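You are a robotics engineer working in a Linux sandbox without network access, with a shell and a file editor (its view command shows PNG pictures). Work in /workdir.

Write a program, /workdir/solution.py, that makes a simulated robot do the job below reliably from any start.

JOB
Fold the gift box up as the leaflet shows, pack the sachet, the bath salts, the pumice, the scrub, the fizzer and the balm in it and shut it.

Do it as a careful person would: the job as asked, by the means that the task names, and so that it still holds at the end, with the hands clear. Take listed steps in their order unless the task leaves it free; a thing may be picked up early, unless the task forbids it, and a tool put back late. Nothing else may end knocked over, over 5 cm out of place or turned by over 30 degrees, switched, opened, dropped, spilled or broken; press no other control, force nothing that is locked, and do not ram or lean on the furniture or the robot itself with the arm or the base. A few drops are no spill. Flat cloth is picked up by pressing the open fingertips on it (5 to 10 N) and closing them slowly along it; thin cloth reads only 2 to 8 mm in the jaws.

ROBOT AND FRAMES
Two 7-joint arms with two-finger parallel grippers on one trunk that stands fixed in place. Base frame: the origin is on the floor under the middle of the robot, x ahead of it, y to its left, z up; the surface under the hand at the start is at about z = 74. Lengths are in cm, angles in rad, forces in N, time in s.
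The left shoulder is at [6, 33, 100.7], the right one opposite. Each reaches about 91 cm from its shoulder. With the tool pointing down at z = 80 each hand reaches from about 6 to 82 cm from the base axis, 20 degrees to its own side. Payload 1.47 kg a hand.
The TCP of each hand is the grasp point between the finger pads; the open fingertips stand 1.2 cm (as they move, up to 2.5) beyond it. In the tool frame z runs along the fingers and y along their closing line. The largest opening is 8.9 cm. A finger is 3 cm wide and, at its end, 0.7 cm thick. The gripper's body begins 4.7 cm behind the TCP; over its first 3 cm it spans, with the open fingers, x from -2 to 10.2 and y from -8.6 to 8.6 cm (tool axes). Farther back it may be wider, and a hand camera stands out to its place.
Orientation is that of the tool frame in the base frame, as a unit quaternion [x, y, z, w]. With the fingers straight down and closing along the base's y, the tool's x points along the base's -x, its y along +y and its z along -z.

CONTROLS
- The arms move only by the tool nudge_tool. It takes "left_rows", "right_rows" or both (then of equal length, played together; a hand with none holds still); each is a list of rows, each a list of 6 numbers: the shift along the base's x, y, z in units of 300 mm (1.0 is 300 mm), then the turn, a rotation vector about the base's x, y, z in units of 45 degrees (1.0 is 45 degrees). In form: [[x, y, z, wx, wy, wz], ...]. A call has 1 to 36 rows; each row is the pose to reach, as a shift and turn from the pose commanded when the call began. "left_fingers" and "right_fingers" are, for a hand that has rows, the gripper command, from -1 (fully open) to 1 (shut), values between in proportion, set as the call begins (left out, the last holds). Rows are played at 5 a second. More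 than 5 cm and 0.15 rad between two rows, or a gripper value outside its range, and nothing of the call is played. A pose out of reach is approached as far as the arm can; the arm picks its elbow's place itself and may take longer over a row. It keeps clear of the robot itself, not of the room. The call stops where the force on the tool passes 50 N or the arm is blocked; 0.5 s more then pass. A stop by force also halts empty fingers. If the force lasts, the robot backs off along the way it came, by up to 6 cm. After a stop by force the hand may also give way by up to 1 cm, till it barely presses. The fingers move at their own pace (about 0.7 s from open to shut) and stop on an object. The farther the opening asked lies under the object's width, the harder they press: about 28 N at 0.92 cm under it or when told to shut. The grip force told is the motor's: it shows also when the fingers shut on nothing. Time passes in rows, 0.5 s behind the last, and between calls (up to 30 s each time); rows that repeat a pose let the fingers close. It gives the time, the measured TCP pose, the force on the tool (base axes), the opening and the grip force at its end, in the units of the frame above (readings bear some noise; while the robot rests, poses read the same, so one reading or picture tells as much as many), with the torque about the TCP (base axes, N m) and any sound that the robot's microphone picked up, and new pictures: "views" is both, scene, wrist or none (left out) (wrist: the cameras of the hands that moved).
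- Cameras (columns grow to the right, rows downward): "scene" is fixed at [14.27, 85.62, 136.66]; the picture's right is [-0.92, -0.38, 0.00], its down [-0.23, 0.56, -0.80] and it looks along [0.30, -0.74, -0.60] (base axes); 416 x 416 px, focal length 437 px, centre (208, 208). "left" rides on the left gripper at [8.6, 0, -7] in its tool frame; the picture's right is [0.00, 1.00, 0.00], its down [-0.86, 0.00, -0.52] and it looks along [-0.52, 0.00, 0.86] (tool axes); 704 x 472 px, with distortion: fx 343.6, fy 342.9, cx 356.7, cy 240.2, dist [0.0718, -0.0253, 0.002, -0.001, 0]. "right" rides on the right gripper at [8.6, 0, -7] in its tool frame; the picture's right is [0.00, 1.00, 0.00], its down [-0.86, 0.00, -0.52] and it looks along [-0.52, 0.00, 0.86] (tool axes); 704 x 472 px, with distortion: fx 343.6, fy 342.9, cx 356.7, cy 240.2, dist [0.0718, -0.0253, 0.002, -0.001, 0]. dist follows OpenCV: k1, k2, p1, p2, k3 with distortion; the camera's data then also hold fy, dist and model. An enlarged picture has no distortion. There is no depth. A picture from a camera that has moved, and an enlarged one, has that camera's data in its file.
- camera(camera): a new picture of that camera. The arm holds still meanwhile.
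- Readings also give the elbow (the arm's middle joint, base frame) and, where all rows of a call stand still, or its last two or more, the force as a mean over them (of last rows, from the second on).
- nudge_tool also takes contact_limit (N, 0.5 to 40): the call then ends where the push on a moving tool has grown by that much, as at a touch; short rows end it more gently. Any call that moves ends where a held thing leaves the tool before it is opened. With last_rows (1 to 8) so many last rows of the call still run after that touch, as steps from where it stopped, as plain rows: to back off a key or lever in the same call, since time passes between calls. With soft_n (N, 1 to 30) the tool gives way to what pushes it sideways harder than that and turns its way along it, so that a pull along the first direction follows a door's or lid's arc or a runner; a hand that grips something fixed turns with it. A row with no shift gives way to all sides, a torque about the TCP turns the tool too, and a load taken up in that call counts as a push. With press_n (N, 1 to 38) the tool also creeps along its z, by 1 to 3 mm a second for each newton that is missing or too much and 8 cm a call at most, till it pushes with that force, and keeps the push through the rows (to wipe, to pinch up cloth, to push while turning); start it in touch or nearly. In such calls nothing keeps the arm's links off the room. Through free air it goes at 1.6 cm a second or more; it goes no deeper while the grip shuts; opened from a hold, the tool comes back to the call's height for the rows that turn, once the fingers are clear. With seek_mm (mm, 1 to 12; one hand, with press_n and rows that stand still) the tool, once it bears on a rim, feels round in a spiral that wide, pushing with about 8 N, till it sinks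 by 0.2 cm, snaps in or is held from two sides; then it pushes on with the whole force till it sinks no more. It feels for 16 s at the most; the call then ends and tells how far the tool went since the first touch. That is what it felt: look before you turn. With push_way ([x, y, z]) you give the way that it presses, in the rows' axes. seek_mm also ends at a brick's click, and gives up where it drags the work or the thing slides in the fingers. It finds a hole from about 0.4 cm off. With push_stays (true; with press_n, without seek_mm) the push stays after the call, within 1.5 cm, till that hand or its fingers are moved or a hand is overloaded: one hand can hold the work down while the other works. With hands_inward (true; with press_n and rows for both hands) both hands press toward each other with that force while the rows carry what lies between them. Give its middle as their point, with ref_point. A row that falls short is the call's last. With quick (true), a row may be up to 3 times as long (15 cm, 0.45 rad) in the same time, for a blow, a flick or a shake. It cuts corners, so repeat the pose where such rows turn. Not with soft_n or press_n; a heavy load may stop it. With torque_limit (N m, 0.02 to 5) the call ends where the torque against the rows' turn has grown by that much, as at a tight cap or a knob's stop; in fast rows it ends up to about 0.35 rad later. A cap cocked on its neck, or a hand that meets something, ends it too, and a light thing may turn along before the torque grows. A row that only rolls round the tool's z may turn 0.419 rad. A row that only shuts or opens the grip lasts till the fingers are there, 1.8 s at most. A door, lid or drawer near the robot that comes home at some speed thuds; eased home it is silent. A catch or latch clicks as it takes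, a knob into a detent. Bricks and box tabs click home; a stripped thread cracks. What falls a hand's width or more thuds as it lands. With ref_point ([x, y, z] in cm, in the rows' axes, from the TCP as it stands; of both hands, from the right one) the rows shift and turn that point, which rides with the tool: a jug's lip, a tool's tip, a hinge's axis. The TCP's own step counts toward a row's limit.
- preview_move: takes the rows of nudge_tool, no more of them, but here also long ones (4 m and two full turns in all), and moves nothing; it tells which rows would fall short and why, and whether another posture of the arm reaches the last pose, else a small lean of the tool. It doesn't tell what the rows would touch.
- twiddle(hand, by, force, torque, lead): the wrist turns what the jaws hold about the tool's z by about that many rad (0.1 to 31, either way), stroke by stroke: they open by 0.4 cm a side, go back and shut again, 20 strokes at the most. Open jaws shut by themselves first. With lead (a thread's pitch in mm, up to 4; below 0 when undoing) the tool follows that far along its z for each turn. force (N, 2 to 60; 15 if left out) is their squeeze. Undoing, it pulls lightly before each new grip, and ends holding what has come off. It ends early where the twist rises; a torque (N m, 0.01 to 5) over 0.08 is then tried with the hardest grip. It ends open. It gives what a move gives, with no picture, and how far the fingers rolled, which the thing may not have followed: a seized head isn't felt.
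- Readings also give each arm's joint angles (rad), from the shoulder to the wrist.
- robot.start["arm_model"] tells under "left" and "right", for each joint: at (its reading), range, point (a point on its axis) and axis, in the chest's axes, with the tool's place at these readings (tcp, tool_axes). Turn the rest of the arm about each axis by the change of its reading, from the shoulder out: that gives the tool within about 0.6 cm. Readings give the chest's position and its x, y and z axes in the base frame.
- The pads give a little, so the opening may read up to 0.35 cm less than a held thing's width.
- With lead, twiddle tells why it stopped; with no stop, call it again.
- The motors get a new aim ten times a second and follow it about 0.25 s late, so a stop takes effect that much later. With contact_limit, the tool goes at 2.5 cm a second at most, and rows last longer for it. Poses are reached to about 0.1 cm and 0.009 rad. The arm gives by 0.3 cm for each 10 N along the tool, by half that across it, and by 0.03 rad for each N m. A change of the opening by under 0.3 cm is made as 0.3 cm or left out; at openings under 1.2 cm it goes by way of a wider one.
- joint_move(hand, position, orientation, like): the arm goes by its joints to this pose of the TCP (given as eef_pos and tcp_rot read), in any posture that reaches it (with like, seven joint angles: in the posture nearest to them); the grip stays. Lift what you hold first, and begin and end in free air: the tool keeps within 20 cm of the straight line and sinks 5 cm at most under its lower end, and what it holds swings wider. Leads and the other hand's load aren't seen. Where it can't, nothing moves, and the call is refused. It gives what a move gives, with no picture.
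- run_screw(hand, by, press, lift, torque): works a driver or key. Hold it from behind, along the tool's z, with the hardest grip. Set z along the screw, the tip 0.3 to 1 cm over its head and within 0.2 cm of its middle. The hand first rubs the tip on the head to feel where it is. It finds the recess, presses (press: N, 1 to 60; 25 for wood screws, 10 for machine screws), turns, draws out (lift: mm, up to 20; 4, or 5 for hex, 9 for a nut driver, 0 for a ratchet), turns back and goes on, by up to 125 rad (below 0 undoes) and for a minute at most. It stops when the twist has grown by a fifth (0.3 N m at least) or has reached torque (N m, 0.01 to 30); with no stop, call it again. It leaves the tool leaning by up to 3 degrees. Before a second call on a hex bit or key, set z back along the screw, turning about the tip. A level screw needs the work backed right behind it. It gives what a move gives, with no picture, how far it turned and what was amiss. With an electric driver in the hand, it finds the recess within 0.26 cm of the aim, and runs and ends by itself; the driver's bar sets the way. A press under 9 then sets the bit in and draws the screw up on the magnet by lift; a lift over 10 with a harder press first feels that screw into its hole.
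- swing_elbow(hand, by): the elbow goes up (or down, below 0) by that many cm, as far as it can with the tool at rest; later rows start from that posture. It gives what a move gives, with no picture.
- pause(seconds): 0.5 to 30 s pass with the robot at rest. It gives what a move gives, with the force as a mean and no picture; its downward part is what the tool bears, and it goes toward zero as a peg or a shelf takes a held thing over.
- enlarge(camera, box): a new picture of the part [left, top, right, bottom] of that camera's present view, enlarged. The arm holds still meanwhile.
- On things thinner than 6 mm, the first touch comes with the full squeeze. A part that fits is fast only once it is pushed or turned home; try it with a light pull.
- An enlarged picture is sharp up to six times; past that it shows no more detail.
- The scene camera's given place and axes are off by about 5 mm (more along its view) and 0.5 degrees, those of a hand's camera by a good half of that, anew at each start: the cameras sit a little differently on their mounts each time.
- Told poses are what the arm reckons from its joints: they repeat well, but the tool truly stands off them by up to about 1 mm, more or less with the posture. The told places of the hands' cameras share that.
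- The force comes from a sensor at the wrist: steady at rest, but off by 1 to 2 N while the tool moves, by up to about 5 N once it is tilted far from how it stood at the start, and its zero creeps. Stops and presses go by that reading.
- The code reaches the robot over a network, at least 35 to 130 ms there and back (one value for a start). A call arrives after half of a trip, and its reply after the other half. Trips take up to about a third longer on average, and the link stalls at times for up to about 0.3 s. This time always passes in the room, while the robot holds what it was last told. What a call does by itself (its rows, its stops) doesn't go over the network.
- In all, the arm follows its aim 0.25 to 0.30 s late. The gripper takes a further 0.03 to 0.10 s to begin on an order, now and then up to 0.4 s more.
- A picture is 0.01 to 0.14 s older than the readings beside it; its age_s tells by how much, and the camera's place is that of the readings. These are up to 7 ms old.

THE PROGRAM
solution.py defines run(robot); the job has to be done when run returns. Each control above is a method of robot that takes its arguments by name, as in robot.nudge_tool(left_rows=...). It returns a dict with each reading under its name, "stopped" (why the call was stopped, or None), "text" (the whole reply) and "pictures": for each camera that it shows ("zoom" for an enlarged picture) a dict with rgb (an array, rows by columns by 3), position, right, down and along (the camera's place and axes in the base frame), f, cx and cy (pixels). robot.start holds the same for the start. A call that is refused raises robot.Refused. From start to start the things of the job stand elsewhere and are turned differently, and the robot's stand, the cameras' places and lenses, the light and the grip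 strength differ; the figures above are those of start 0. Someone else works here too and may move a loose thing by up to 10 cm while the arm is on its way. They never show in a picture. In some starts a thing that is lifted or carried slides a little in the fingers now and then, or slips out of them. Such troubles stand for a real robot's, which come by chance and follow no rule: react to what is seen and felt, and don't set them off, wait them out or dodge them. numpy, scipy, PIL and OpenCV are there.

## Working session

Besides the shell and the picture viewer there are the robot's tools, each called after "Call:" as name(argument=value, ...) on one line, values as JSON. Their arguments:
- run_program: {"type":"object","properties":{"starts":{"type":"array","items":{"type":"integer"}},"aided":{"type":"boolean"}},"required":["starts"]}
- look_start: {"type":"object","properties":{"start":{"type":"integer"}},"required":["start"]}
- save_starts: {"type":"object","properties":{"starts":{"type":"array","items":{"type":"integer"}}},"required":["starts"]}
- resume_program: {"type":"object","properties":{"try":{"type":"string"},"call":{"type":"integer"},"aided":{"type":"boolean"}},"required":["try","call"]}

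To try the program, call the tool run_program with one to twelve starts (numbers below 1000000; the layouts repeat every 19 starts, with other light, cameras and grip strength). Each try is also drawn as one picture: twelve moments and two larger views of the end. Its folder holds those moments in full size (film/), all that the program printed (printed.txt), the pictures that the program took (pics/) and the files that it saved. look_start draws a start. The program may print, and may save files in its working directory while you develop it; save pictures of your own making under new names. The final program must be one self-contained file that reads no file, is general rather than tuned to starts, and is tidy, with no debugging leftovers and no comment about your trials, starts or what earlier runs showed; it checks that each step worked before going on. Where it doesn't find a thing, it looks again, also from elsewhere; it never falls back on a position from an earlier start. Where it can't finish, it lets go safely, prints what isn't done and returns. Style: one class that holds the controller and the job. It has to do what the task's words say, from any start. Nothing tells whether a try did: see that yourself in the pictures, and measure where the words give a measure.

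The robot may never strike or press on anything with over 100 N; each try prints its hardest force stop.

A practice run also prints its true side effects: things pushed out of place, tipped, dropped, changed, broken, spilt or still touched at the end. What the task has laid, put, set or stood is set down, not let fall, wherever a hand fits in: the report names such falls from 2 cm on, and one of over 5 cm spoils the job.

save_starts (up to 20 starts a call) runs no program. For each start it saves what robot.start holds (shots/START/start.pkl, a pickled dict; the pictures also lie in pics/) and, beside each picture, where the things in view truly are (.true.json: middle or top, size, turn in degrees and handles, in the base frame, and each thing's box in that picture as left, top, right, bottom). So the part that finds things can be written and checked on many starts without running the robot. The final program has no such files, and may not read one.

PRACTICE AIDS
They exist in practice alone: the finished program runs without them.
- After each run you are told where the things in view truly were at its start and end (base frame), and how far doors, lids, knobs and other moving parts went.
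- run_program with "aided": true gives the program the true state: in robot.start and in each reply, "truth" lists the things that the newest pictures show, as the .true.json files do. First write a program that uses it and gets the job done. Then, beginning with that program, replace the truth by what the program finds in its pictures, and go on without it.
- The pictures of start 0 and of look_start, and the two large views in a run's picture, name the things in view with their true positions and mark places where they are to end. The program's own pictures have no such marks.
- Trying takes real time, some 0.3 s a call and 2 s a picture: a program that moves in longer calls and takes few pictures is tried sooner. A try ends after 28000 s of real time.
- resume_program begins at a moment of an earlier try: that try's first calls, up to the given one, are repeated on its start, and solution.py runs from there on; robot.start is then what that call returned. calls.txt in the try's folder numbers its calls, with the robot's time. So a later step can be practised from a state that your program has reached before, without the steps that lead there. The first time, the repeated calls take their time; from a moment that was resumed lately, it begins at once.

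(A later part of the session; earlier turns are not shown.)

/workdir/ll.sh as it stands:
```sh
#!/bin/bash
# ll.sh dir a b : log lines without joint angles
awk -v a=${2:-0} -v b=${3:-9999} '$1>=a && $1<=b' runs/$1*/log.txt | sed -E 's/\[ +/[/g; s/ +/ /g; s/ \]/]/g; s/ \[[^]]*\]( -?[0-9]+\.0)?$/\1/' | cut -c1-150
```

Call:
run_program(starts=[18,1,13], aided=true)

```text
start 18: the program ran to its end; ended at 639 s after 328 calls; force stops 0; side effects: none; picture: runs/061_start18/film.png
truly, at the start (base frame, cm): gift box middle [42.1, 22.1, 74.1], turned 5.0 degrees; sachet middle [61.7, -12.1, 75.6], turned -85.0 degrees; gift box inside top [42.1, 22.3, 74.3], turned 5.0 degrees; bath salts middle [44.2, -20.8, 75.7], turned -94.0 degrees; pumice middle [52.9, -12.0, 75.5], turned -89.0 degrees; scrub middle [44.1, -12.2, 75.6], turned -97.0 degrees; fizzer middle [61.8, -20.8, 75.6], turned -89.0 degrees; balm middle [53.0, -20.8, 75.4], turned -79.0 degrees; gift box front wall middle [43.1, 11.6, 74.1], turned to -0.0 degrees (shut 90.0, open 0.0); gift box wall top middle [43.3, 8.9, 74.1], turned to -0.0 degrees (shut 90.0, open 0.0); gift box left side middle [30.1, 21.0, 74.1], turned to 0.0 degrees (shut 90.0, open 0.0); gift box right side middle [54.1, 23.2, 74.1], turned to 0.0 degrees (shut 90.0, open 0.0); gift box inner wall middle [43.6, 6.2, 74.1], turned to 0.0 degrees (shut 90.0, open 0.0); gift box back wall middle [41.1, 32.7, 74.1], turned to -0.0 degrees (shut 90.0, open 0.0); gift box left front ear middle [31.1, 10.3, 74.1], turned to -0.0 degrees (shut 90.0, open 0.0); gift box right front ear middle [55.1, 12.5, 74.1], turned to -0.0 degrees (shut 90.0, open 0.0)
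truly, at the end (base frame, cm): gift box middle [43.0, 18.9, 74.1], turned 0.0 degrees; sachet middle [61.7, -12.1, 75.6], turned -85.0 degrees; gift box inside top [43.0, 19.1, 74.3], turned 0.0 degrees; bath salts middle [44.2, -20.8, 75.7], turned -94.0 degrees; pumice middle [52.9, -12.0, 75.5], turned -89.0 degrees; scrub middle [44.1, -12.2, 75.6], turned -97.0 degrees; fizzer middle [61.8, -20.8, 75.6], turned -89.0 degrees; balm middle [53.0, -20.8, 75.4], turned -79.0 degrees; gift box lid flap middle [43.0, 41.8, 89.2], turned to 54.2 degrees (shut 90.0, open 0.0); gift box lid middle [43.0, 36.8, 81.8], turned to 18.6 degrees (shut 90.0, open 0.0); gift box right lid wing middle [51.9, 35.7, 83.3], turned to 101.0 degrees (shut 90.0, open 0.0); gift box left lid wing middle [34.2, 35.7, 83.3], turned to 101.1 degrees (shut 90.0, open 0.0); pink toiletry tray middle [52.9, -16.4, 74.6], turned -89.0 degrees; gift box wall top middle [43.0, 11.1, 79.0], turned to 81.0 degrees (shut 90.0, open 0.0); gift box right front ear middle [49.8, 11.1, 76.6], turned to 89.6 degrees (shut 90.0, open 0.0); gift box back wall middle [43.0, 29.3, 75.2], turned to 26.9 degrees (shut 90.0, open 0.0)
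truly, parts that move: gift box front wall turns from 90 (shut) to 0 (open) degrees: -0 at the start, -0 to 90.6 on the way, 89.5 at the end; gift box wall top turns from 90 (shut) to 0 (open) degrees: -0 at the start, -0 to 97.8 on the way, 81 at the end; gift box left side turns from 90 (shut) to 0 (open) degrees: 0 at the start, 0 to 154.5 on the way, 90 at the end; gift box right side turns from 90 (shut) to 0 (open) degrees: 0 at the start, 0 to 146.7 on the way, 88.8 at the end; gift box inner wall turns from 90 (shut) to 0 (open) degrees: 0 at the start, 0 to 109.4 on the way, 98 at the end; gift box back wall turns from 90 (shut) to 0 (open) degrees: -0 at the start, -0 to 26.9 on the way, 26.9 at the end; gift box left front ear turns from 90 (shut) to 0 (open) degrees: -0 at the start, -58.4 to 145.7 on the way, 89.6 at the end; gift box right front ear turns from 90 (shut) to 0 (open) degrees: -0 at the start, -27.9 to 141.3 on the way, 89.6 at the end
packing the sachet: stopped in row 9 (right hand): the arm was blocked (forearm on something outside); the commanded pose is now the measured one
run > pack_all > ensure > ensure > inspect > park > travel > move > move RuntimeError('stopped in row 5 (right hand): the arm was blocked (forearm on something outside); the commanded pose is now the measured one')

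start 1: the program ran to its end; ended at 607 s after 337 calls; force stops 0; side effects: none; picture: runs/061_start1/film.png
truly, at the start (base frame, cm): gift box middle [67.9, 23.4, 74.1], turned 38.0 degrees; sachet middle [58.6, -13.4, 75.6], turned 65.0 degrees; gift box inside top [67.8, 23.6, 74.3], turned 38.0 degrees; bath salts middle [78.1, -14.5, 75.7], turned 56.0 degrees; pumice middle [66.2, -17.9, 75.5], turned 61.0 degrees; scrub middle [74.0, -22.0, 75.6], turned 53.0 degrees; fizzer middle [62.8, -5.8, 75.6], turned 61.0 degrees; balm middle [70.5, -10.2, 75.4], turned 71.0 degrees; gift box left back ear middle [51.9, 24.2, 74.1], turned to 0.0 degrees (shut 90.0, open 0.0); gift box left side middle [58.4, 16.0, 74.1], turned to 0.0 degrees (shut 90.0, open 0.0); gift box left lid wing middle [46.2, 33.0, 74.1], turned to 0.0 degrees (shut 90.0, open 0.0); pink toiletry tray middle [68.3, -14.0, 74.6], turned 61.0 degrees; gift box left front ear middle [65.1, 7.5, 74.1], turned to -0.0 degrees (shut 90.0, open 0.0); gift box back wall middle [61.3, 31.7, 74.1], turned to -0.0 degrees (shut 90.0, open 0.0); gift box lid middle [55.1, 39.6, 74.1], turned to -0.0 degrees (shut 90.0, open 0.0); gift box front wall middle [74.4, 15.1, 74.1], turned to -0.0 degrees (shut 90.0, open 0.0)
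truly, at the end (base frame, cm): gift box middle [59.1, 29.4, 74.2], turned -2.0 degrees; gift box inside top [59.1, 29.6, 74.3], turned -2.0 degrees; bath salts middle [77.9, -14.2, 75.7], turned 55.0 degrees; fizzer middle [62.7, -5.3, 75.6], turned 60.0 degrees; gift box inner wall middle [58.7, 16.5, 80.4], turned to 1.4 degrees (shut 90.0, open 0.0); gift box wall top middle [58.8, 18.1, 78.2], turned to 2.2 degrees (shut 90.0, open 0.0); gift box right front ear middle [66.1, 20.9, 77.0], turned to 81.0 degrees (shut 90.0, open 0.0); gift box left back ear middle [52.3, 37.4, 76.8], turned to 90.9 degrees (shut 90.0, open 0.0); gift box front wall middle [58.8, 19.8, 76.0], turned to 51.5 degrees (shut 90.0, open 0.0); gift box right back ear middle [66.8, 37.1, 77.0], turned to 87.7 degrees (shut 90.0, open 0.0); gift box back wall middle [59.5, 40.0, 74.2], turned to -0.9 degrees (shut 90.0, open 0.0); gift box left front ear middle [52.0, 21.6, 76.7], turned to 85.1 degrees (shut 90.0, open 0.0); gift box left side middle [49.3, 29.7, 76.6], turned to 86.3 degrees (shut 90.0, open 0.0); gift box lid middle [59.8, 50.1, 74.2], turned to 0.7 degrees (shut 90.0, open 0.0); gift box right side middle [69.2, 29.1, 76.6], turned to 79.9 degrees (shut 90.0, open 0.0); gift box left lid wing middle [48.8, 50.7, 74.2], turned to 0.1 degrees (shut 90.0, open 0.0)
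truly, parts that move: gift box left back ear turns from 90 (shut) to 0 (open) degrees: 0 at the start, -53.8 to 155.2 on the way, 90.9 at the end; gift box left side turns from 90 (shut) to 0 (open) degrees: 0 at the start, 0 to 153.2 on the way, 86.3 at the end; gift box left lid wing turns from 90 (shut) to 0 (open) degrees: 0 at the start, 0 to 0.1 on the way, 0.1 at the end; gift box left front ear turns from 90 (shut) to 0 (open) degrees: -0 at the start, -53.8 to 144.8 on the way, 85.1 at the end; gift box back wall turns from 90 (shut) to 0 (open) degrees: -0 at the start, -0.9 to -0 on the way, -0.9 at the end; gift box lid turns from 90 (shut) to 0 (open) degrees: -0 at the start, -0 to 0.7 on the way, 0.7 at the end; gift box front wall turns from 90 (shut) to 0 (open) degrees: -0 at the start, -0 to 90.7 on the way, 51.5 at the end; gift box right back ear turns from 90 (shut) to 0 (open) degrees: 0 at the start, -23 to 149.1 on the way, 87.7 at the end
the front wall: the inner wall has landed on an ear
the front wall: the inner wall has landed on an ear
the front wall: the inner wall has landed on an ear
run > fold_front > ensure > ensure RuntimeError('the front wall has failed')

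start 13: the program ran to its end; ended at 948 s after 504 calls; force stops 1, the hardest at 52 N; side effects: pressed on wall back with the arm or base; picture: runs/061_start13/film.png
truly, at the start (base frame, cm): gift box middle [53.7, 25.8, 74.1], turned -23.0 degrees; sachet middle [57.9, -7.2, 75.6], turned -8.0 degrees; gift box inside top [53.7, 26.0, 74.3], turned -23.0 degrees; bath salts middle [62.7, -26.2, 75.7], turned -17.0 degrees; pumice middle [55.9, -15.8, 75.5], turned -12.0 degrees; scrub middle [54.2, -24.4, 75.6], turned -20.0 degrees; fizzer middle [66.5, -9.0, 75.6], turned -12.0 degrees; balm middle [64.6, -17.6, 75.4], turned -2.0 degrees; gift box inner wall middle [47.5, 11.0, 74.1], turned to -0.0 degrees (shut 90.0, open 0.0); gift box wall top middle [48.5, 13.5, 74.1], turned to -0.0 degrees (shut 90.0, open 0.0); pink toiletry tray middle [60.2, -16.7, 74.6], turned -12.0 degrees; gift box front wall middle [49.6, 16.0, 74.1], turned to -0.0 degrees (shut 90.0, open 0.0); gift box left front ear middle [38.4, 20.5, 74.1], turned to -0.0 degrees (shut 90.0, open 0.0); gift box right front ear middle [60.6, 11.2, 74.1], turned to -0.0 degrees (shut 90.0, open 0.0); gift box left side middle [42.5, 30.5, 74.1], turned to 0.0 degrees (shut 90.0, open 0.0); gift box right side middle [64.8, 21.1, 74.1], turned to 0.0 degrees (shut 90.0, open 0.0)
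truly, at the end (base frame, cm): gift box middle [43.0, 17.0, 74.1], turned 0.0 degrees; sachet middle [43.1, 14.4, 75.3], turned 0.0 degrees; gift box inside top [43.0, 17.1, 74.3], turned 0.0 degrees; bath salts middle [43.2, 20.4, 75.4], turned 0.0 degrees; pumice middle [48.9, 20.0, 75.2], turned -41.0 degrees; scrub middle [37.7, 20.1, 75.3], turned -40.0 degrees; fizzer middle [48.9, 14.0, 75.3], turned -44.0 degrees; balm middle [37.2, 14.0, 75.2], turned -27.0 degrees; gift box lid flap middle [43.0, 38.2, 90.4], turned to 54.4 degrees (shut 90.0, open 0.0); gift box wall top middle [43.0, 9.1, 79.0], turned to 82.5 degrees (shut 90.0, open 0.0); gift box right front ear middle [49.8, 9.1, 76.6], turned to 89.6 degrees (shut 90.0, open 0.0); gift box front wall middle [43.0, 8.8, 76.6], turned to 89.4 degrees (shut 90.0, open 0.0); gift box inner wall middle [43.0, 9.5, 76.7], turned to 96.6 degrees (shut 90.0, open 0.0); gift box lid middle [43.0, 34.0, 82.6], turned to 21.0 degrees (shut 90.0, open 0.0); gift box right lid wing middle [52.0, 32.8, 84.0], turned to 96.3 degrees (shut 90.0, open 0.0); gift box left lid wing middle [33.8, 32.8, 84.0], turned to 89.2 degrees (shut 90.0, open 0.0)
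truly, parts that move: gift box inner wall turns from 90 (shut) to 0 (open) degrees: -0 at the start, -0 to 109.8 on the way, 96.6 at the end; gift box wall top turns from 90 (shut) to 0 (open) degrees: -0 at the start, -0 to 98.5 on the way, 82.5 at the end; gift box front wall turns from 90 (shut) to 0 (open) degrees: -0 at the start, -0 to 90.6 on the way, 89.4 at the end; gift box left front ear turns from 90 (shut) to 0 (open) degrees: -0 at the start, -57.7 to 142.2 on the way, 89.6 at the end; gift box right front ear turns from 90 (shut) to 0 (open) degrees: -0 at the start, -27.9 to 140.1 on the way, 89.6 at the end; gift box left side turns from 90 (shut) to 0 (open) degrees: 0 at the start, 0 to 154.3 on the way, 90.4 at the end; gift box right side turns from 90 (shut) to 0 (open) degrees: 0 at the start, 0 to 146.6 on the way, 88.9 at the end; gift box left back ear turns from 90 (shut) to 0 (open) degrees: 0 at the start, -57.6 to 151.1 on the way, 89.2 at the end
the front wall: stopped in row 2 (right hand): the force on the tool passed its limit at 52 N (the readings are from after the stop); the commanded pose is now the measured one
shutting the lid: stopped in row 6 (right hand): the arm was blocked (forearm on something outside); the commanded pose is now the measured one
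shutting the lid: stopped in row 5 (right hand): the arm was blocked (forearm on something outside); the commanded pose is now the measured one
shutting the lid: stopped in row 6 (right hand): the arm was blocked (forearm on something outside); the commanded pose is now the measured one
run > shut > ensure > ensure RuntimeError('shutting the lid has failed')
```

```bash
cd /workdir; show(){ awk -v a=$2 -v b=$3 '$1>=a && $1<=b' runs/$1/log.txt | sed -E 's/\[ +/[/g; s/ +/ /g' | cut -c1-130; }; show 061_start18 310 330; echo; grep -n -E 'UNWIND|shutting|STOP|SHORT' runs/061_start13/log.txt | cut -c1-120; n=$(grep -m1 'shutting' runs/061_start13/log.txt | cut -d' ' -f1); show 061_start13 $((n-2)) $((n+6))
```

```text
310 t614 . move l [1.06 22.04 30.7 ] [-0.4 0.3 -0.2] 3.0 g0 [-0. -0.5 -0.2 2.3 -0. 1.1 -0.2]
311 t615 . move l [1.09 22.04 30.67] [-0.2 0.1 0. ] 3.0 g0 [-0. -0.5 -0.2 2.3 -0. 1.1 -0.2]
312 t615 look38 l 282/304 42.98 18.95 -0.1 e(-0.0 -0.0 -0.1) fwr90 wt90/81 iw90/99 bw27/0 l19 fl53 nw90 nfe85/90 nbe92 nwg101 fw89
313 t618 . move r [-0.06 -7.8 2.4 ] [0.2 -0.1 0.4] 2.97 g0 [-1.4 -1. 2. 1.7 1.1 1.2 0.3] -6.0
314 t619 . release_front r [-0.07 -7.8 6.37] [0. -0. 0.4] 2.97 g0 [-1.4 -1. 1.9 1.7 1. 1.2 0.3] -7.0
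315 t620 . move r [-0.09 -7.78 10.43] [-0.3 -0. -0.1] 2.97 g0 [-1.3 -0.9 1.9 1.7 0.9 1.3 0.3] -8.0
316 t624 . move r [-0.22 -34.05 30.07] [0.7 -0.7 -1.2] 8.88 g0 [-0.6 -0.9 0.8 2.4 0.7 1.1 -0.4] -19.0
317 t625 . move r [-0.23 -34.05 30.07] [0.7 -0.6 -1.2] 8.88 g0 [-0.6 -0.9 0.8 2.4 0.7 1.1 -0.4] -19.0
318 t625 sight sachet [61.8 -12.1] e [0.1 -0. ] -1
318 t625 sight bath salts [44. -21.] e [-0.2 -0.2] -1
318 t625 sight pumice [53. -12.] e [0.1 0. ] 0
318 t625 sight scrub [43.9 -12.2] e [-0.2 -0. ] 0
318 t625 sight fizzer [62.1 -20.9] e [0.3 -0.1] 0
318 t625 sight balm [52.9 -21. ] e [-0.1 -0.2] 0
318 t625 == packing the sachet
318 t625 grip [94. 0. 0.]
319 t628 STOP stopped in row 9 (right hand): the arm was blocked (forearm on something outside); the commanded pose is now t
319 t628 . move r [10.22 -32.18 19.9 ] [0.7 -0.1 -0.4] 6.19 g0 [-0.9 0.1 1.3 2.1 -0.1 0.9 -0.6] -33.0
320 t629 . move l [0.06 21.96 34.51] [0. 0. 0.3] 3.0 g0 [-0. -0.6 -0.2 2.2 -0. 1.2 -0.2]
321 t630 . let_go l [0.06 21.91 38.53] [-0.2 -0.1 0.3] 3.0 g0 [-0. -0.5 -0.2 2.1 -0. 1.3 -0.2]
322 t632 . move l [0.04 21.91 39.48] [0.2 -0.4 0.2] 3.0 g0 [-0. -0.5 -0.2 2.1 -0. 1.4 -0.2]
323 t633 . move r [9.68 -32.61 23.83] [0.4 -0.2 -0.8] 6.19 g0 [-0.9 -0.1 1.3 2. 0.2 1. -0.8] -28.0
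324 t634 . let_go r [9.69 -32.59 27.82] [0.2 -0.2 -0.4] 6.19 g0 [-0.9 -0.2 1.2 1.9 0.2 1.1 -0.8] -28.0
325 t635 . move r [9.69 -32.61 28.84] [0.1 0. -0.8] 6.19 g0 [-0.9 -0.2 1.2 1.9 0.2 1.2 -0.8] -28.0
326 t637 . move l [1.19 21.99 30.61] [-0.1 -0.4 0.1] 3.0 g0 [-0. -0.5 -0.2 2.3 -0. 1.1 -0.2]
327 t638 . move l [1.18 21.96 30.66] [-0. -0.2 0.3] 3.0 g0 [-0. -0.5 -0.2 2.3 -0. 1.1 -0.2]
328 t639 STOP stopped in row 5 (right hand): the arm was blocked (forearm on something outside); the commanded pose is now t
328 t639 . move r [8.73 -28.84 25.77] [0.5 -0.1 -0.7] 6.19 g0 [-1. 0.1 1.5 1.9 -0.1 1.1 -0.2] -33.0
328 t639 run > pack_all > ensure > ensure > inspect > park > travel > move > move RuntimeError('stopped in row 5 (right hand): the

2:0 t0 UNWIND left
4:1 t6 UNWIND right
102:99 t186 SHORT left 0.61 [-0.372, 0.705, 0.78, 1.693, -0.543, 1.037, 2.117]
145:139 t283 STOP stopped in row 3 (right hand): the held thing left the tool; the commanded pose is now the measured on
223:213 t429 STOP stopped in row 2 (right hand): the force on the tool passed its limit at 52 N (the readings are from a
258:247 t485 STOP stopped in row 4 (right hand): the held thing left the tool; the commanded pose is now the measured on
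341:316 t632 STOP stopped in row 4 (left hand): the held thing left the tool; the commanded pose is now the measured one
403:366 t719 STOP stopped in row 2 (right hand): the force on the tool changed by as much as was asked; the commanded po
423:382 t751 STOP stopped in row 2 (right hand): the force on the tool changed by as much as was asked; the commanded po
443:398 t779 STOP stopped in row 2 (right hand): the force on the tool changed by as much as was asked; the commanded po
463:414 t808 STOP stopped in row 2 (right hand): the force on the tool changed by as much as was asked; the commanded po
483:430 t836 STOP stopped in row 2 (right hand): the force on the tool changed by as much as was asked; the commanded po
503:446 t864 STOP stopped in row 2 (right hand): the force on the tool changed by as much as was asked; the commanded po
509:450 t869 == shutting the lid
511:451 t872 UNWIND right
515:455 t879 STOP stopped in row 6 (right hand): the arm was blocked (forearm on something outside); the commanded pose 
526:464 t892 UNWIND right
531:469 t899 UNWIND right
535:473 t904 STOP stopped in row 5 (right hand): the arm was blocked (forearm on something outside); the commanded pose 
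546:482 t917 UNWIND right
551:487 t924 UNWIND right
555:491 t932 STOP stopped in row 6 (right hand): the arm was blocked (forearm on something outside); the commanded pose 
566:500 t944 UNWIND right
570:504 t948 run > shut > ensure > ensure RuntimeError('shutting the lid has failed')
448 t868 . move r [-5.59 -2.96 8.74] [-0.1 1.1 0.2] 4.44 g0 [-1.2 -0.8 2. 1.7 0.8 1.2 0.5] -10.0
449 t869 . move r [-5.58 -3. 12.77] [-0.2 1.3 0.5] 4.44 g0 [-1.2 -0.8 1.9 1.7 0.8 1.2 0.5] -11.0
450 t869 sight balm [37.1 14. ] e [-0.1 0. ] 0
450 t869 == shutting the lid
451 t872 . move r [-0.01 -13.05 12.58] [-0.8 1.8 0.6] 0.0 g20 [-1.5 -0.3 2. 2.4 1.7 1. -0.7] -22.0
451 t872 UNWIND right
452 t874 . unwind r [0.02 -12.97 12.6 ] [-0.6 1.9 0.8] 0.0 g21 [-0.3 0.2 0.9 2.4 1.5 0.7 -0.7] -32.0
453 t875 . move r [-0.1 -13. 8.95] [-0.7 1.9 0.6] 0.0 g20 [-0.3 0.3 0.8 2.3 1.5 0.6 -0.8] -33.0
454 t875 look49 r 162/188 42.97 16.97 -0.2 e(-0.0 -0.0 -0.2) fwr89 wt89/82 iw90/97 bw35/30 l14/21 fl53 nw92 nfe82/90 nbe89 nwg91/8
455 t879 STOP stopped in row 6 (right hand): the arm was blocked (forearm on something outside); the commanded pose is now t
455 t879 . move r [0.04 -11.66 3.49] [-0. 1.3 0.6] 0.0 g21 [-0.1 0.5 0.7 2.3 1.6 0.5 -1.1] -31.0
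456 t880 . move l [0.01 22.04 34.53] [-0.5 -0.8 -0.1] 3.0 g0 [-0.7 -0.6 0.3 2.2 0.3 1.3 -0.4]
```

```bash
cd /workdir && n=$(grep -m1 '== the front wall' runs/061_start1/log.txt | cut -d' ' -f1); ./ll.sh 061_start1/ 0 0; sed -i 's#runs/$1\*/log.txt#$(ls -d runs/$1* | head -1)/log.txt#' ll.sh; ./ll.sh 061_start1 $((n+11)) $((n+50)) | grep -v -E 'travel|shift|let_go'; n=$(grep -m1 '== the front wall' runs/061_start13/log.txt | cut -d' ' -f1); echo;  ./ll.sh 061_start13 $((n+11)) $((n+32))
```

```text
240 t452 look34 r 42/52 58.49 22.16 0.7 e(-0.1 0.1 -0.3) wt11/15 iw11/4 nw91 nfe84 nbe91 fw86 ffe80 fbe87
241 t453 . move r [0.05 -22.74 9.56] [0.2 -0.3 0.2] 4.96 g0 -10.0
242 t454 . move r [-0.05 -22.75 7.76] [0.1 -0.1 0.2] 4.96 g0 -10.0
243 t458 . move r [-0.01 -13.28 7.96] [1. -2.6 1.5] 5.04 g0 -9.0
244 t461 . move r [0.37 -11.76 5.51] [3.3 -4.4 5.1] 5.33 g2 -14.0
245 t464 . move r [0.66 -7.14 7.67] [2.3 -4.9 20.5] 5.56 g10 -13.0
246 t466 . move r [0.5 -6.79 5.85] [5.2 -3.8 7.7] 5.16 g3 -10.0
247 t468 . move r [0.43 -6.52 5.05] [2.4 -5.4 15.4] 4.88 g7 -6.0
248 t470 . move r [0.45 -6.47 5.] [2.3 -2.8 23.6] 4.99 g10 -6.0
249 t473 . move r [0.5 -6.71 5.18] [-1.2 -4.8 2.9] 6.84 g0 -6.0
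250 t474 . move r [-1.04 -6.71 6.27] [3.3 0.2 -6.1] 6.72 g0 -6.0
250 t474 SHORT right 2.82
251 t475 STOP stopped in row 4 (left hand): the held thing left the tool; the commanded pose is now the measured one
252 t477 . move r [-0.86 -6.44 11.31] [0.3 -0.2 0.] 6.43 g0 -7.0
253 t478 . move l [0.22 2.67 -0.53] [1. 0. 15.8] 8.11 g7
254 t479 STOP stopped in row 3 (left hand): the held thing left the tool; the commanded pose is now the measured one
254 t479 . move l [-0.6 3.68 2.3] [-0.5 -0.4 0.2] 7.75 g0
255 t481 . move l [0.29 3.83 4.03] [-0.2 -0.2 0.3] 7.75 g0
257 t483 . move l [0.25 3.8 8.97] [-0.4 -0.2 0.2] 7.75 g0
258 t486 . move l [-0.81 11.02 20.66] [-0.3 -0.6 0.] 7.75 g0
259 t488 . move l [-0.77 10.99 20.67] [-0.4 -0.3 0.] 7.75 g0
260 t490 . move r [4.6 -17.24 18.93] [0.4 -0.3 0.5] 6.43 g0 -14.0
261 t492 . move r [4.65 -17.36 19.02] [0.2 -0.1 0.3] 6.43 g0 -14.0
263 t492 look35 lr 418/433 58.58 22.47 0.7 e(-0.0 0.1 -0.3) fwr46/51 wt10/2 nw88 nfe84 nbe91 fw82 ffe80 fbe87
264 t496 . move l [0.03 2.85 11.65] [0. 0.2 0.8] 5.96 g0
265 t497 . move l [-0.01 2.84 9.59] [-0.2 -0.3 0.3] 5.96 g0
266 t497 look36 l 117/118 58.54 22.42 0.8 e(-0.1 0.0 -0.2) fwr46/51 wt10/2 nw87 nfe84 nbe90 fw81 ffe80 fbe87
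267 t499 . move l [-0.02 2.89 0.65] [-0.7 -0.1 0.7] 5.96 g0
268 t501 . move l [0.01 2.88 0.29] [-2.8 0. 6.5] 6.08 g3
269 t502 . move l [0.15 2.86 0.16] [-8.4 0. 22.4] 6.31 g10
270 t505 . move r [-0.06 -15.07 12.86] [0. 0. 0.3] 4.96 g0 -16.0
271 t506 . move r [-0.05 -15.01 10.03] [-0.3 0. 0.2] 4.96 g0 -15.0
272 t506 look37 r 157/217 58.65 22.47 0.6 e(-0.1 0.1 -0.4) fwr46/51 wt10/2 nw88 nfe84 nbe90 fw81 ffe80 fbe87
273 t507 . move r [0. -14.6 4.94] [-0.2 0.1 0.3] 4.96 g0 -14.0
274 t511 . move r [0.03 -7.24 6.09] [-1.1 -4.7 1.2] 5.08 g2 -12.0
275 t512 . move r [-0. -6.52 5.26] [0.7 -2.9 -0.9] 4.6 g2 -9.0
276 t515 . move r [-0.06 -6.35 3.89] [0.6 -2.6 -0.4] 4.2 g0 -6.0
277 t516 . move r [-0.02 -6.35 3.76] [-1.6 -2.1 8.] 4.24 g1 -6.0
278 t518 . move r [0.01 -6.3 3.74] [-4. -2.9 17.9] 4.24 g2 -6.0
279 t519 . move r [0.01 -6.2 3.7] [-6.6 -4.9 26.8] 4.24 g2 -6.0

190 t387 look27 r 45/54 49.51 21.91 -1.9 e(0.0 0.0 0.1) wt12/16 iw12/5 nw92 nfe82 nbe88 fw86 ffe80 fbe89
191 t389 . move r [-0.06 -22.66 9.61] [-0. 0.1 0.4] 4.96 g0 -10.0
192 t390 . move r [0.02 -22.67 7.88] [0.2 -0.2 0.5] 4.96 g0 -10.0
193 t394 . move r [0.03 -13.28 8.01] [-0.1 -1.9 1.6] 4.96 g0 -8.0
194 t397 . move r [0.02 -11.33 5.37] [-0.9 -0.9 1.3] 4.96 g0 -13.0
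195 t399 . move r [-0.05 -6.86 6.1] [-0.9 -1. 0.7] 4.96 g0 -12.0
196 t401 . move r [0.11 -6.35 5.58] [-0.7 -1.6 3.6] 4.59 g0 -10.0
197 t404 . move r [0.24 -6.28 4.61] [-2.1 -6.8 9.4] 4.22 g0 -6.0
198 t406 . move r [0.13 -6.35 3.43] [1.3 0.4 3.9] 4.25 g1 -6.0
199 t407 . move r [0.1 -6.24 2.75] [0.6 1. 5.8] 4.29 g1 -6.0
200 t409 . move r [0.1 -6.29 1.99] [-0.5 0. 6.9] 4.22 g2 -6.0
201 t411 . move r [0.12 -6.66 2.01] [-1.8 -2.3 7.2] 3.18 g3 -6.0
202 t412 . move r [0.13 -7.28 1.98] [-0.3 -2.4 5.] 2.07 g28 -6.0
203 t414 . move r [0.14 -7.54 2.07] [-2.8 -6.2 5.9] 1.48 g28 -6.0
204 t415 . move r [0.13 -7.53 2.05] [-1. -3. 6.4] 1.48 g28 -6.0
205 t417 . move r [0.12 -7.68 2.09] [-0.2 -0.7 5.5] 1.18 g28 -7.0
206 t418 . move r [0.14 -7.79 2.02] [-1.3 -4. 7.2] 0.93 g28 -6.0
207 t420 . move r [0.14 -7.78 2.02] [-4.4 -6.3 13.8] 0.93 g27 -6.0
208 t422 . move r [0.15 -7.77 2.01] [-10.8 -11.5 27.6] 0.93 g27 -6.0
209 t423 . move r [0.2 -7.66 1.89] [-7.4 -4.6 32.4] 1.26 g28 -6.0
210 t424 HEARD click, click
210 t424 . move r [0.19 -7.75 1.8] [-10.5 -12.7 33.2] 0.96 g28 -6.0
211 t426 . move r [0.19 -7.75 1.79] [-3.8 -7.9 17.9] 0.96 g28 -6.0awk: fatal: cannot open file `runs/061_start1/*/log.txt' for reading: No such file or directory
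```

```bash
cd /workdir && ls && wc -l src/*.py && cat src/a_head.py src/b_move.py
```

```text
build.py
e1.py
e2.py
e3.py
e4.py
e5.py
e6.py
e7.py
e8.py
e9.py
ed.py
last.sh
lg.sh
lib.py
ll.sh
mont.py
ops.py
pics
runs
sh.py
shots
solution.py
src
start0
t1.py
t2.py
t3.py
t4.py
t5.py
t6.py
t7.py
tr.sh
v
vis.py
vt.py
x.py
  114 src/a_head.py
  207 src/b_move.py
  182 src/c_see.py
  452 src/d_fold.py
  113 src/dev.py
  221 src/e_pack.py
   87 src/f_job.py
 1376 total
"""Fold the gift box, pack the six toiletries into it and shut it.

Lengths are in cm and angles in degrees. The box frame has its origin on the table under the middle of the
base panel, x pointing away from the robot and y toward the lid. Every crease is folded past its final
angle and held, since card springs back, and every step is checked by fitting a model of the card to the
hand cameras' pictures.
"""
import contextlib
import math
from collections import namedtuple

import cv2
import numpy as np
from scipy.spatial.transform import Rotation

TABLE = 74.0
CARD = 0.3
SHOULDER = {'left': np.array([6.0, 33.0]), 'right': np.array([6.0, -33.0])}
OPEN = 8.89
PAD = 0.6
LENS = (8.6, 0, -7)
NEAR, FAR = -1, 1
SIDE = {NEAR: 'near', FAR: 'far'}


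def vec(*values):
    return np.array(values, float)


def sin(angle):
    return math.sin(math.radians(angle))


def cos(angle):
    return math.cos(math.radians(angle))


def wrap(angle, period=360):
    return (angle + period / 2) % period - period / 2


def turn(axis, angle):
    return cv2.Rodrigues(vec(*axis) * math.radians(angle))[0]


def yawed(angle):
    return turn((0, 0, 1), angle)


def tool(camera, lean=0, toward=0):
    """Fingers down with the hand camera at the azimuth `camera`, then the wrist leant `toward` an azimuth."""
    return turn((-sin(toward), cos(toward), 0), lean) @ yawed(camera) @ np.diag([1.0, -1, -1])


def downward(camera):
    """The orientation in which the hand camera, at this azimuth, looks straight down."""
    return tool(camera, 31, camera + 180)


def pointing(way, camera):
    """Fingers along `way`, with the hand camera as nearly toward `camera` as it can be."""
    z = vec(*way) / np.linalg.norm(way)
    y = np.cross(z, camera)
    y /= np.linalg.norm(y)
    return np.column_stack([np.cross(y, z), y, z])


def tips(opening=0.0):
    """The point between the fingertips, in the tool frame; they swing on arcs as the jaws close."""
    return vec(0, 0, math.sqrt(5.5 ** 2 - (opening / 2 - 0.9) ** 2) - 3.0)


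def fingertip(rot, side, opening=0.0, back=False):
    """The end of the pad, or of the back, of the finger that lies toward `side`."""
    return tips(opening) + (0, np.sign(rot[:, 1] @ side) * (opening / 2 + PAD * back), 0)


def blank_panels():
    """The flat blank: name -> (parent, point on the crease, direction away from it, convex outline)."""
    def band(y0, y1, half0, half1):
        return [(-half0, y0), (half0, y0), (half1, y1), (-half1, y1)]

    panels = {'base': (None, (0, 0), (0, 1), band(-8.15, 8.15, 9.65, 9.65)),
              'front wall': ('base', (0, -8.15), (0, -1), band(-8.15, -12.95, 9.85, 9.85)),
              'wall top': ('front wall', (0, -12.95), (0, -1), band(-12.95, -13.65, 9.6, 9.6)),
              'inner wall': ('wall top', (0, -13.65), (0, -1), band(-13.65, -18.35, 9.4, 9.1)),
              'back wall': ('base', (0, 8.15), (0, 1), band(8.15, 12.95, 9.7, 9.7)),
              'lid': ('back wall', (0, 12.95), (0, 1), band(12.95, 28.3, 9.2, 9.2)),
              'flap': ('lid', (0, 28.3), (0, 1), band(28.3, 32.3, 8.6, 7.5))}
    for k, side in SIDE.items():
        wall = side + ' wall'
        panels[wall] = ('base', (9.65 * k, 0), (k, 0),
                        [(9.65 * k, -7.85), (14.47 * k, -7.85), (14.47 * k, 7.85), (9.65 * k, 7.85)])
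        for end, e, tip in (('front', -1, 13.9), ('back', 1, 13.4)):
            ear = [(10, 7.85), (14.3, 7.85), (14.3, tip - 2), (13.3, tip), (10, tip)]
            panels[f'{side} {end} ear'] = (wall, (0, 7.8 * e), (0, e), [(x * k, y * e) for x, y in ear])
        wing = [(9.18 + d, 13.6 + 0.27 * d * d) for d in range(5)] + [(13.2, 26.2), (9.18, 27.7)]
        panels[side + ' wing'] = ('lid', (9.18 * k, 0), (k, 0), [(x * k, y) for x, y in wing])
    return panels


PANELS = blank_panels()
FOOTPRINT = (9, 16, 14, 20)
FRONT = ('front wall', 'wall top', 'inner wall')
Item = namedtuple('Item', 'length width tint slot')
Blob = namedtuple('Blob', 'place heading brightness')
# The tint is (log red / green, log blue / green); the slot is the item's place in the box frame.
ITEMS = {'sachet': Item(5.6, 3.8, (0.18, 0.4), (0, -2.4)),
         'bath salts': Item(5.8, 3.0, (-0.36, 0.2), (0, 3.4)),
         'pumice': Item(4.2, 4.2, (-0.08, -0.03), (5.7, 3.1)),
         'scrub': Item(4.2, 4.2, (-0.08, -0.03), (-5.7, 3.1)),
         'fizzer': Item(3.8, 3.8, (0.48, 0.22), (5.6, -2.6)),
         'balm': Item(3.6, 3.6, (0.06, -0.85), (-5.6, -2.6))}
GRID = np.dstack([*np.mgrid[0:110, -60:90], np.full((110, 150), TABLE)])


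class GiftPacker:
    def __init__(self, robot):
        self.robot = robot
        self.reading = robot.start
        self.aim = {hand: self.pose_of(hand) for hand in SHOULDER}
        self.box = {**dict.fromkeys(PANELS, 0.0), 'x': 0.0, 'y': 0.0, 'yaw': 0.0}
        self.busy = set()
        self.clicks = 0
        self.outcomes = []
        self.items = {}
        self.load = None
        self.build_model()

    # Moving the hands

    def call(self, control, **arguments):
        reply = getattr(self.robot, control)(**arguments)
        if 'left_eef_pos' in reply:
            self.reading = reply
        self.clicks += str(reply.get('heard')).count('click')
        return reply

    def pose_of(self, hand):
        return vec(*self.reading[hand + '_eef_pos']), Rotation.from_quat(self.reading[hand + '_tcp_rot']).as_matrix()

    def sync(self, hand):
        self.aim[hand] = self.pose_of(hand)

    def at(self, point, rot, offset=tips()):
        """The pose that puts `offset` of the tool on a point of the box frame, with `rot` in the box frame."""
        axes = yawed(self.box['yaw'])
        return vec(self.box['x'], self.box['y'], TABLE) + axes @ (vec(*point) - rot @ offset), axes @ rot

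    def local(self, point):
        return yawed(-self.box['yaw']) @ (point - vec(self.box['x'], self.box['y'], TABLE))

    def viewing(self, x, y, height, rot):
        """The pose that puts the hand camera at this offset from the box, along the robot's own axes."""
        return vec(self.box['x'] + x, self.box['y'] + y, TABLE + height) - rot @ LENS, rot

    def where(self, hand, offset=tips()):
        place, rot = self.pose_of(hand)
        return self.local(place + rot @ offset)

    def force(self, hand):
        """The force on the tool in the box frame."""
        force = self.reading.get(hand + '_mean force', self.reading[hand + '_contact_force'])
        return yawed(-self.box['yaw']) @ force

    def eased(self, hand, point, rot):
        """The orientation, leant toward or away from the shoulder as far as the arm's reach asks for."""
        x, y, _ = self.local(vec(*SHOULDER[hand], TABLE)) - vec(*point) + 27 * rot[:, 2]
        distance = math.hypot(x, y)
        excess = np.clip(distance - np.clip(distance, 26, 68), -9, 13)
        return turn((-y / distance, x / distance, 0), math.degrees(math.asin(excess / 27))) @ rot

    def move(self, hand, poses, opening=None, step=3.0, hold=1, **options):
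        """Go through the poses in straight lines and rest for `hold` rows; tells if a touch ended the move."""
        path = [self.aim[hand]]
        for place, rot in poses:
            start, first = path[-1]
            spin = Rotation.from_matrix(rot @ first.T).as_rotvec(degrees=True)
            count = max(1, math.ceil(max(np.linalg.norm(place - start) / step, np.linalg.norm(spin) / 8)))
            path += [(start + (place - start) * t, turn(spin, t) @ first) for t in np.arange(1, count + 1) / count]
        path = path[1:] + path[-1:] * hold
        if opening is not None:
            options[hand + '_fingers'] = 1 - 2 * opening / OPEN
        while path:
            (start, first), rows = self.aim[hand], []
            for place, rot in path[:36]:
                spin = Rotation.from_matrix(rot @ first.T).as_rotvec(degrees=True)
                if np.linalg.norm(spin) > 165:
                    break
                rows.append([*((place - start) / 30).tolist(), *(spin / 45).tolist()])
            stopped = self.call('nudge_tool', **{hand + '_rows': rows}, **options)['stopped']
            if stopped:
                self.sync(hand)
                if 'changed by' in stopped:
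                    return True
                if self.load or 'held thing' not in stopped:
                    raise RuntimeError(stopped)
                gaps = [self.gap(hand, pose) for pose in path[:len(rows)]]
                return self.move(hand, path[int(np.argmin(gaps)):], step=step, hold=0, **options)
            self.aim[hand], path = path[len(rows) - 1], path[len(rows):]
            if 'press_n' not in options and self.gap(hand) > 0.5 + 0.1 * np.linalg.norm(self.force(hand)):
                self.fell_short(hand)
        return False

    def fell_short(self, hand):
        self.sync(hand)

    def gap(self, hand, pose=None):
        """How far the tool is from a pose, or from its aim, with the turn counted over a finger's length."""
        (place, rot), (goal, goal_rot) = self.pose_of(hand), pose or self.aim[hand]
        return np.linalg.norm(place - goal) + 5 * Rotation.from_matrix(rot @ goal_rot.T).magnitude()

    def shift(self, hand, way, **options):
        place, rot = self.aim[hand]
        return self.move(hand, [(place + way, rot)], **options)

    def jaws(self, hand, opening):
        self.move(hand, [], opening, hold=4)
        return self.reading[hand + '_opening']

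    def travel(self, hand, pose, height, opening=None):
        """Go to a pose by way of the given height of the TCP over the table."""
        (start, first), (end, rot) = self.aim[hand], pose
        if self.gap(hand, pose) > 2:
            up, over = (vec(*place[:2], max(place[2], TABLE + height)) for place in (start, end))
            self.move(hand, [(up, first), (over, rot)], opening, step=4, hold=0)
            if hand == 'right' and height > 12 and not self.elbow_is_in():
                self.unwind(hand, (over, rot))
        self.move(hand, [pose], opening)
        if self.gap(hand, pose) > 1.5:
            raise RuntimeError(f'the {hand} hand does not get to its place')

    def elbow_is_in(self):
        """Whether the right elbow stands well to the left of the line from shoulder to wrist."""
        (place, rot), shoulder = self.pose_of('right'), vec(*SHOULDER['right'], 100.7)
        normal = np.cross(self.reading['right_elbow'] - shoulder, place - 24 * rot[:, 2] - shoulder)
        return normal[2] < -0.35 * np.linalg.norm(normal)

    def unwind(self, hand, pose):
        """Go to a pose high over the table with the wrist untwisted.

        The left elbow is kept up; the right one is kept inward, away from the wall at that end of the table.
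        """
        place, rot = pose
        x, y = place[:2] - SHOULDER[hand]
        heading = math.atan2(y, x)
        roll = wrap(math.atan2(rot[1, 0], rot[0, 0]) - heading, 2 * math.pi)
        like = {'left': [-heading, 0.0, 0.0, 1.7, 0.0, 1.3, roll],
                'right': [heading - 2.0, -0.7, 1.7, 1.9, 0.7, 1.3, -roll - 0.6]}[hand]
        for _ in range(3):
            stopped = self.call('joint_move', hand=hand, position=place.tolist(),
                                orientation=Rotation.from_matrix(rot).as_quat().tolist(), like=like)['stopped']
            self.sync(hand)
            if not stopped:
                return
            self.shift(hand, vec(-5, 4, 2))
        raise RuntimeError(stopped)

    def swing_in_right(self):
        """Bring the right hand to the table; from out beside the robot it comes in over its shoulder."""
        (place, rot), axis = self.aim['right'], vec(*SHOULDER['right'], 0)
        x, y, z = place - axis
        if y < -0.6 * abs(x):
            self.move('right', [(axis + (-2, 0.9 * y, z + 6), rot)], 0)
            self.move('right', [(axis + (-2, -12, 127), rot), (axis + (-4, 9, 127), rot)])
            self.unwind('right', (axis + (-4, 12, 127), tool(0)))
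        self.unwind('right', (vec(40, -6, TABLE + 30), tool(0)))

    def press(self, hand, force, poses=(), hold=5, **options):
        self.move(hand, poses, hold=hold, press_n=force, push_way=[0, 0, -1], **options)

    def lift_off(self, hand, height=8):
        """Rise from a press, during which the aim has crept by an unknown amount."""
        top = self.pose_of(hand)[0][2] + height
        self.call('nudge_tool', **{hand + '_rows': [[0, 0, z / 30, 0, 0, 0] for z in (1, 2.5, 4, 4, 4)]})
        self.sync(hand)
        self.shift(hand, vec(0, 0, top - self.aim[hand][0][2]))
        self.busy.discard(hand)

    def lid_is_up(self):
        return self.box['back wall'] + self.box['lid'] > 15

    def clearance(self, hand):
        """The height at which a hand may cross the box; the right one never comes near the raised lid."""
        top = self.rims(self.frames(self.box))[:, 2].max() - TABLE
        return max(14, top + 5) if hand == 'left' else 14

    def park(self, hand):
        self.travel(hand, self.parking(hand), self.clearance(hand))

    def parking(self, hand):
        """Where a hand is out of the other's way and its camera sees the box."""
        if hand == 'right':
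            return self.viewing(min(15, 72 - self.box['x']), -20, 28, tool(0, 8 + max(self.box['x'] - 50, 0), -90))
        return self.viewing(*((7, 22, 42) if self.lid_is_up() else (5, 11, 32)), tool(0, 15, 180))

    def approach(self, hand, point, rot, offset, opening):
        """Hover at a point of the box frame, and follow the box if it is seen to have moved."""
        for last in (False, False, True):
            self.travel(hand, self.at(point, rot, offset), self.clearance(hand), opening)
            if not self.look(hand) and not last:
                before = self.at(point, rot, offset)
                self.inspect()
                if np.linalg.norm(before[0] - self.at(point, rot, offset)[0]) < 1:
                    return self.travel(hand, self.at(point, rot, offset), self.clearance(hand))
            elif self.gap(hand, self.at(point, rot, offset)) < 1.2:
                return
        raise RuntimeError('the box does not keep its place')

    def hold(self, hand, x, y, rot, opening, force):
        """Pin the card to the table with the fingertips."""
        low = CARD + 1.6 * abs(rot[2, 0]) + (PAD + opening / 2) * abs(rot[2, 1])
        self.approach(hand, (x, y, 10), rot, tips(opening), opening)
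        self.move(hand, [self.at((x, y, low + 0.3), rot, tips(opening))], step=2)
        self.busy.add(hand)
        self.press(hand, 9, hold=4)
        self.press(hand, force, hold=6, push_stays=True)

    def wait(self, seconds):
        self.call('pause', seconds=seconds)
```

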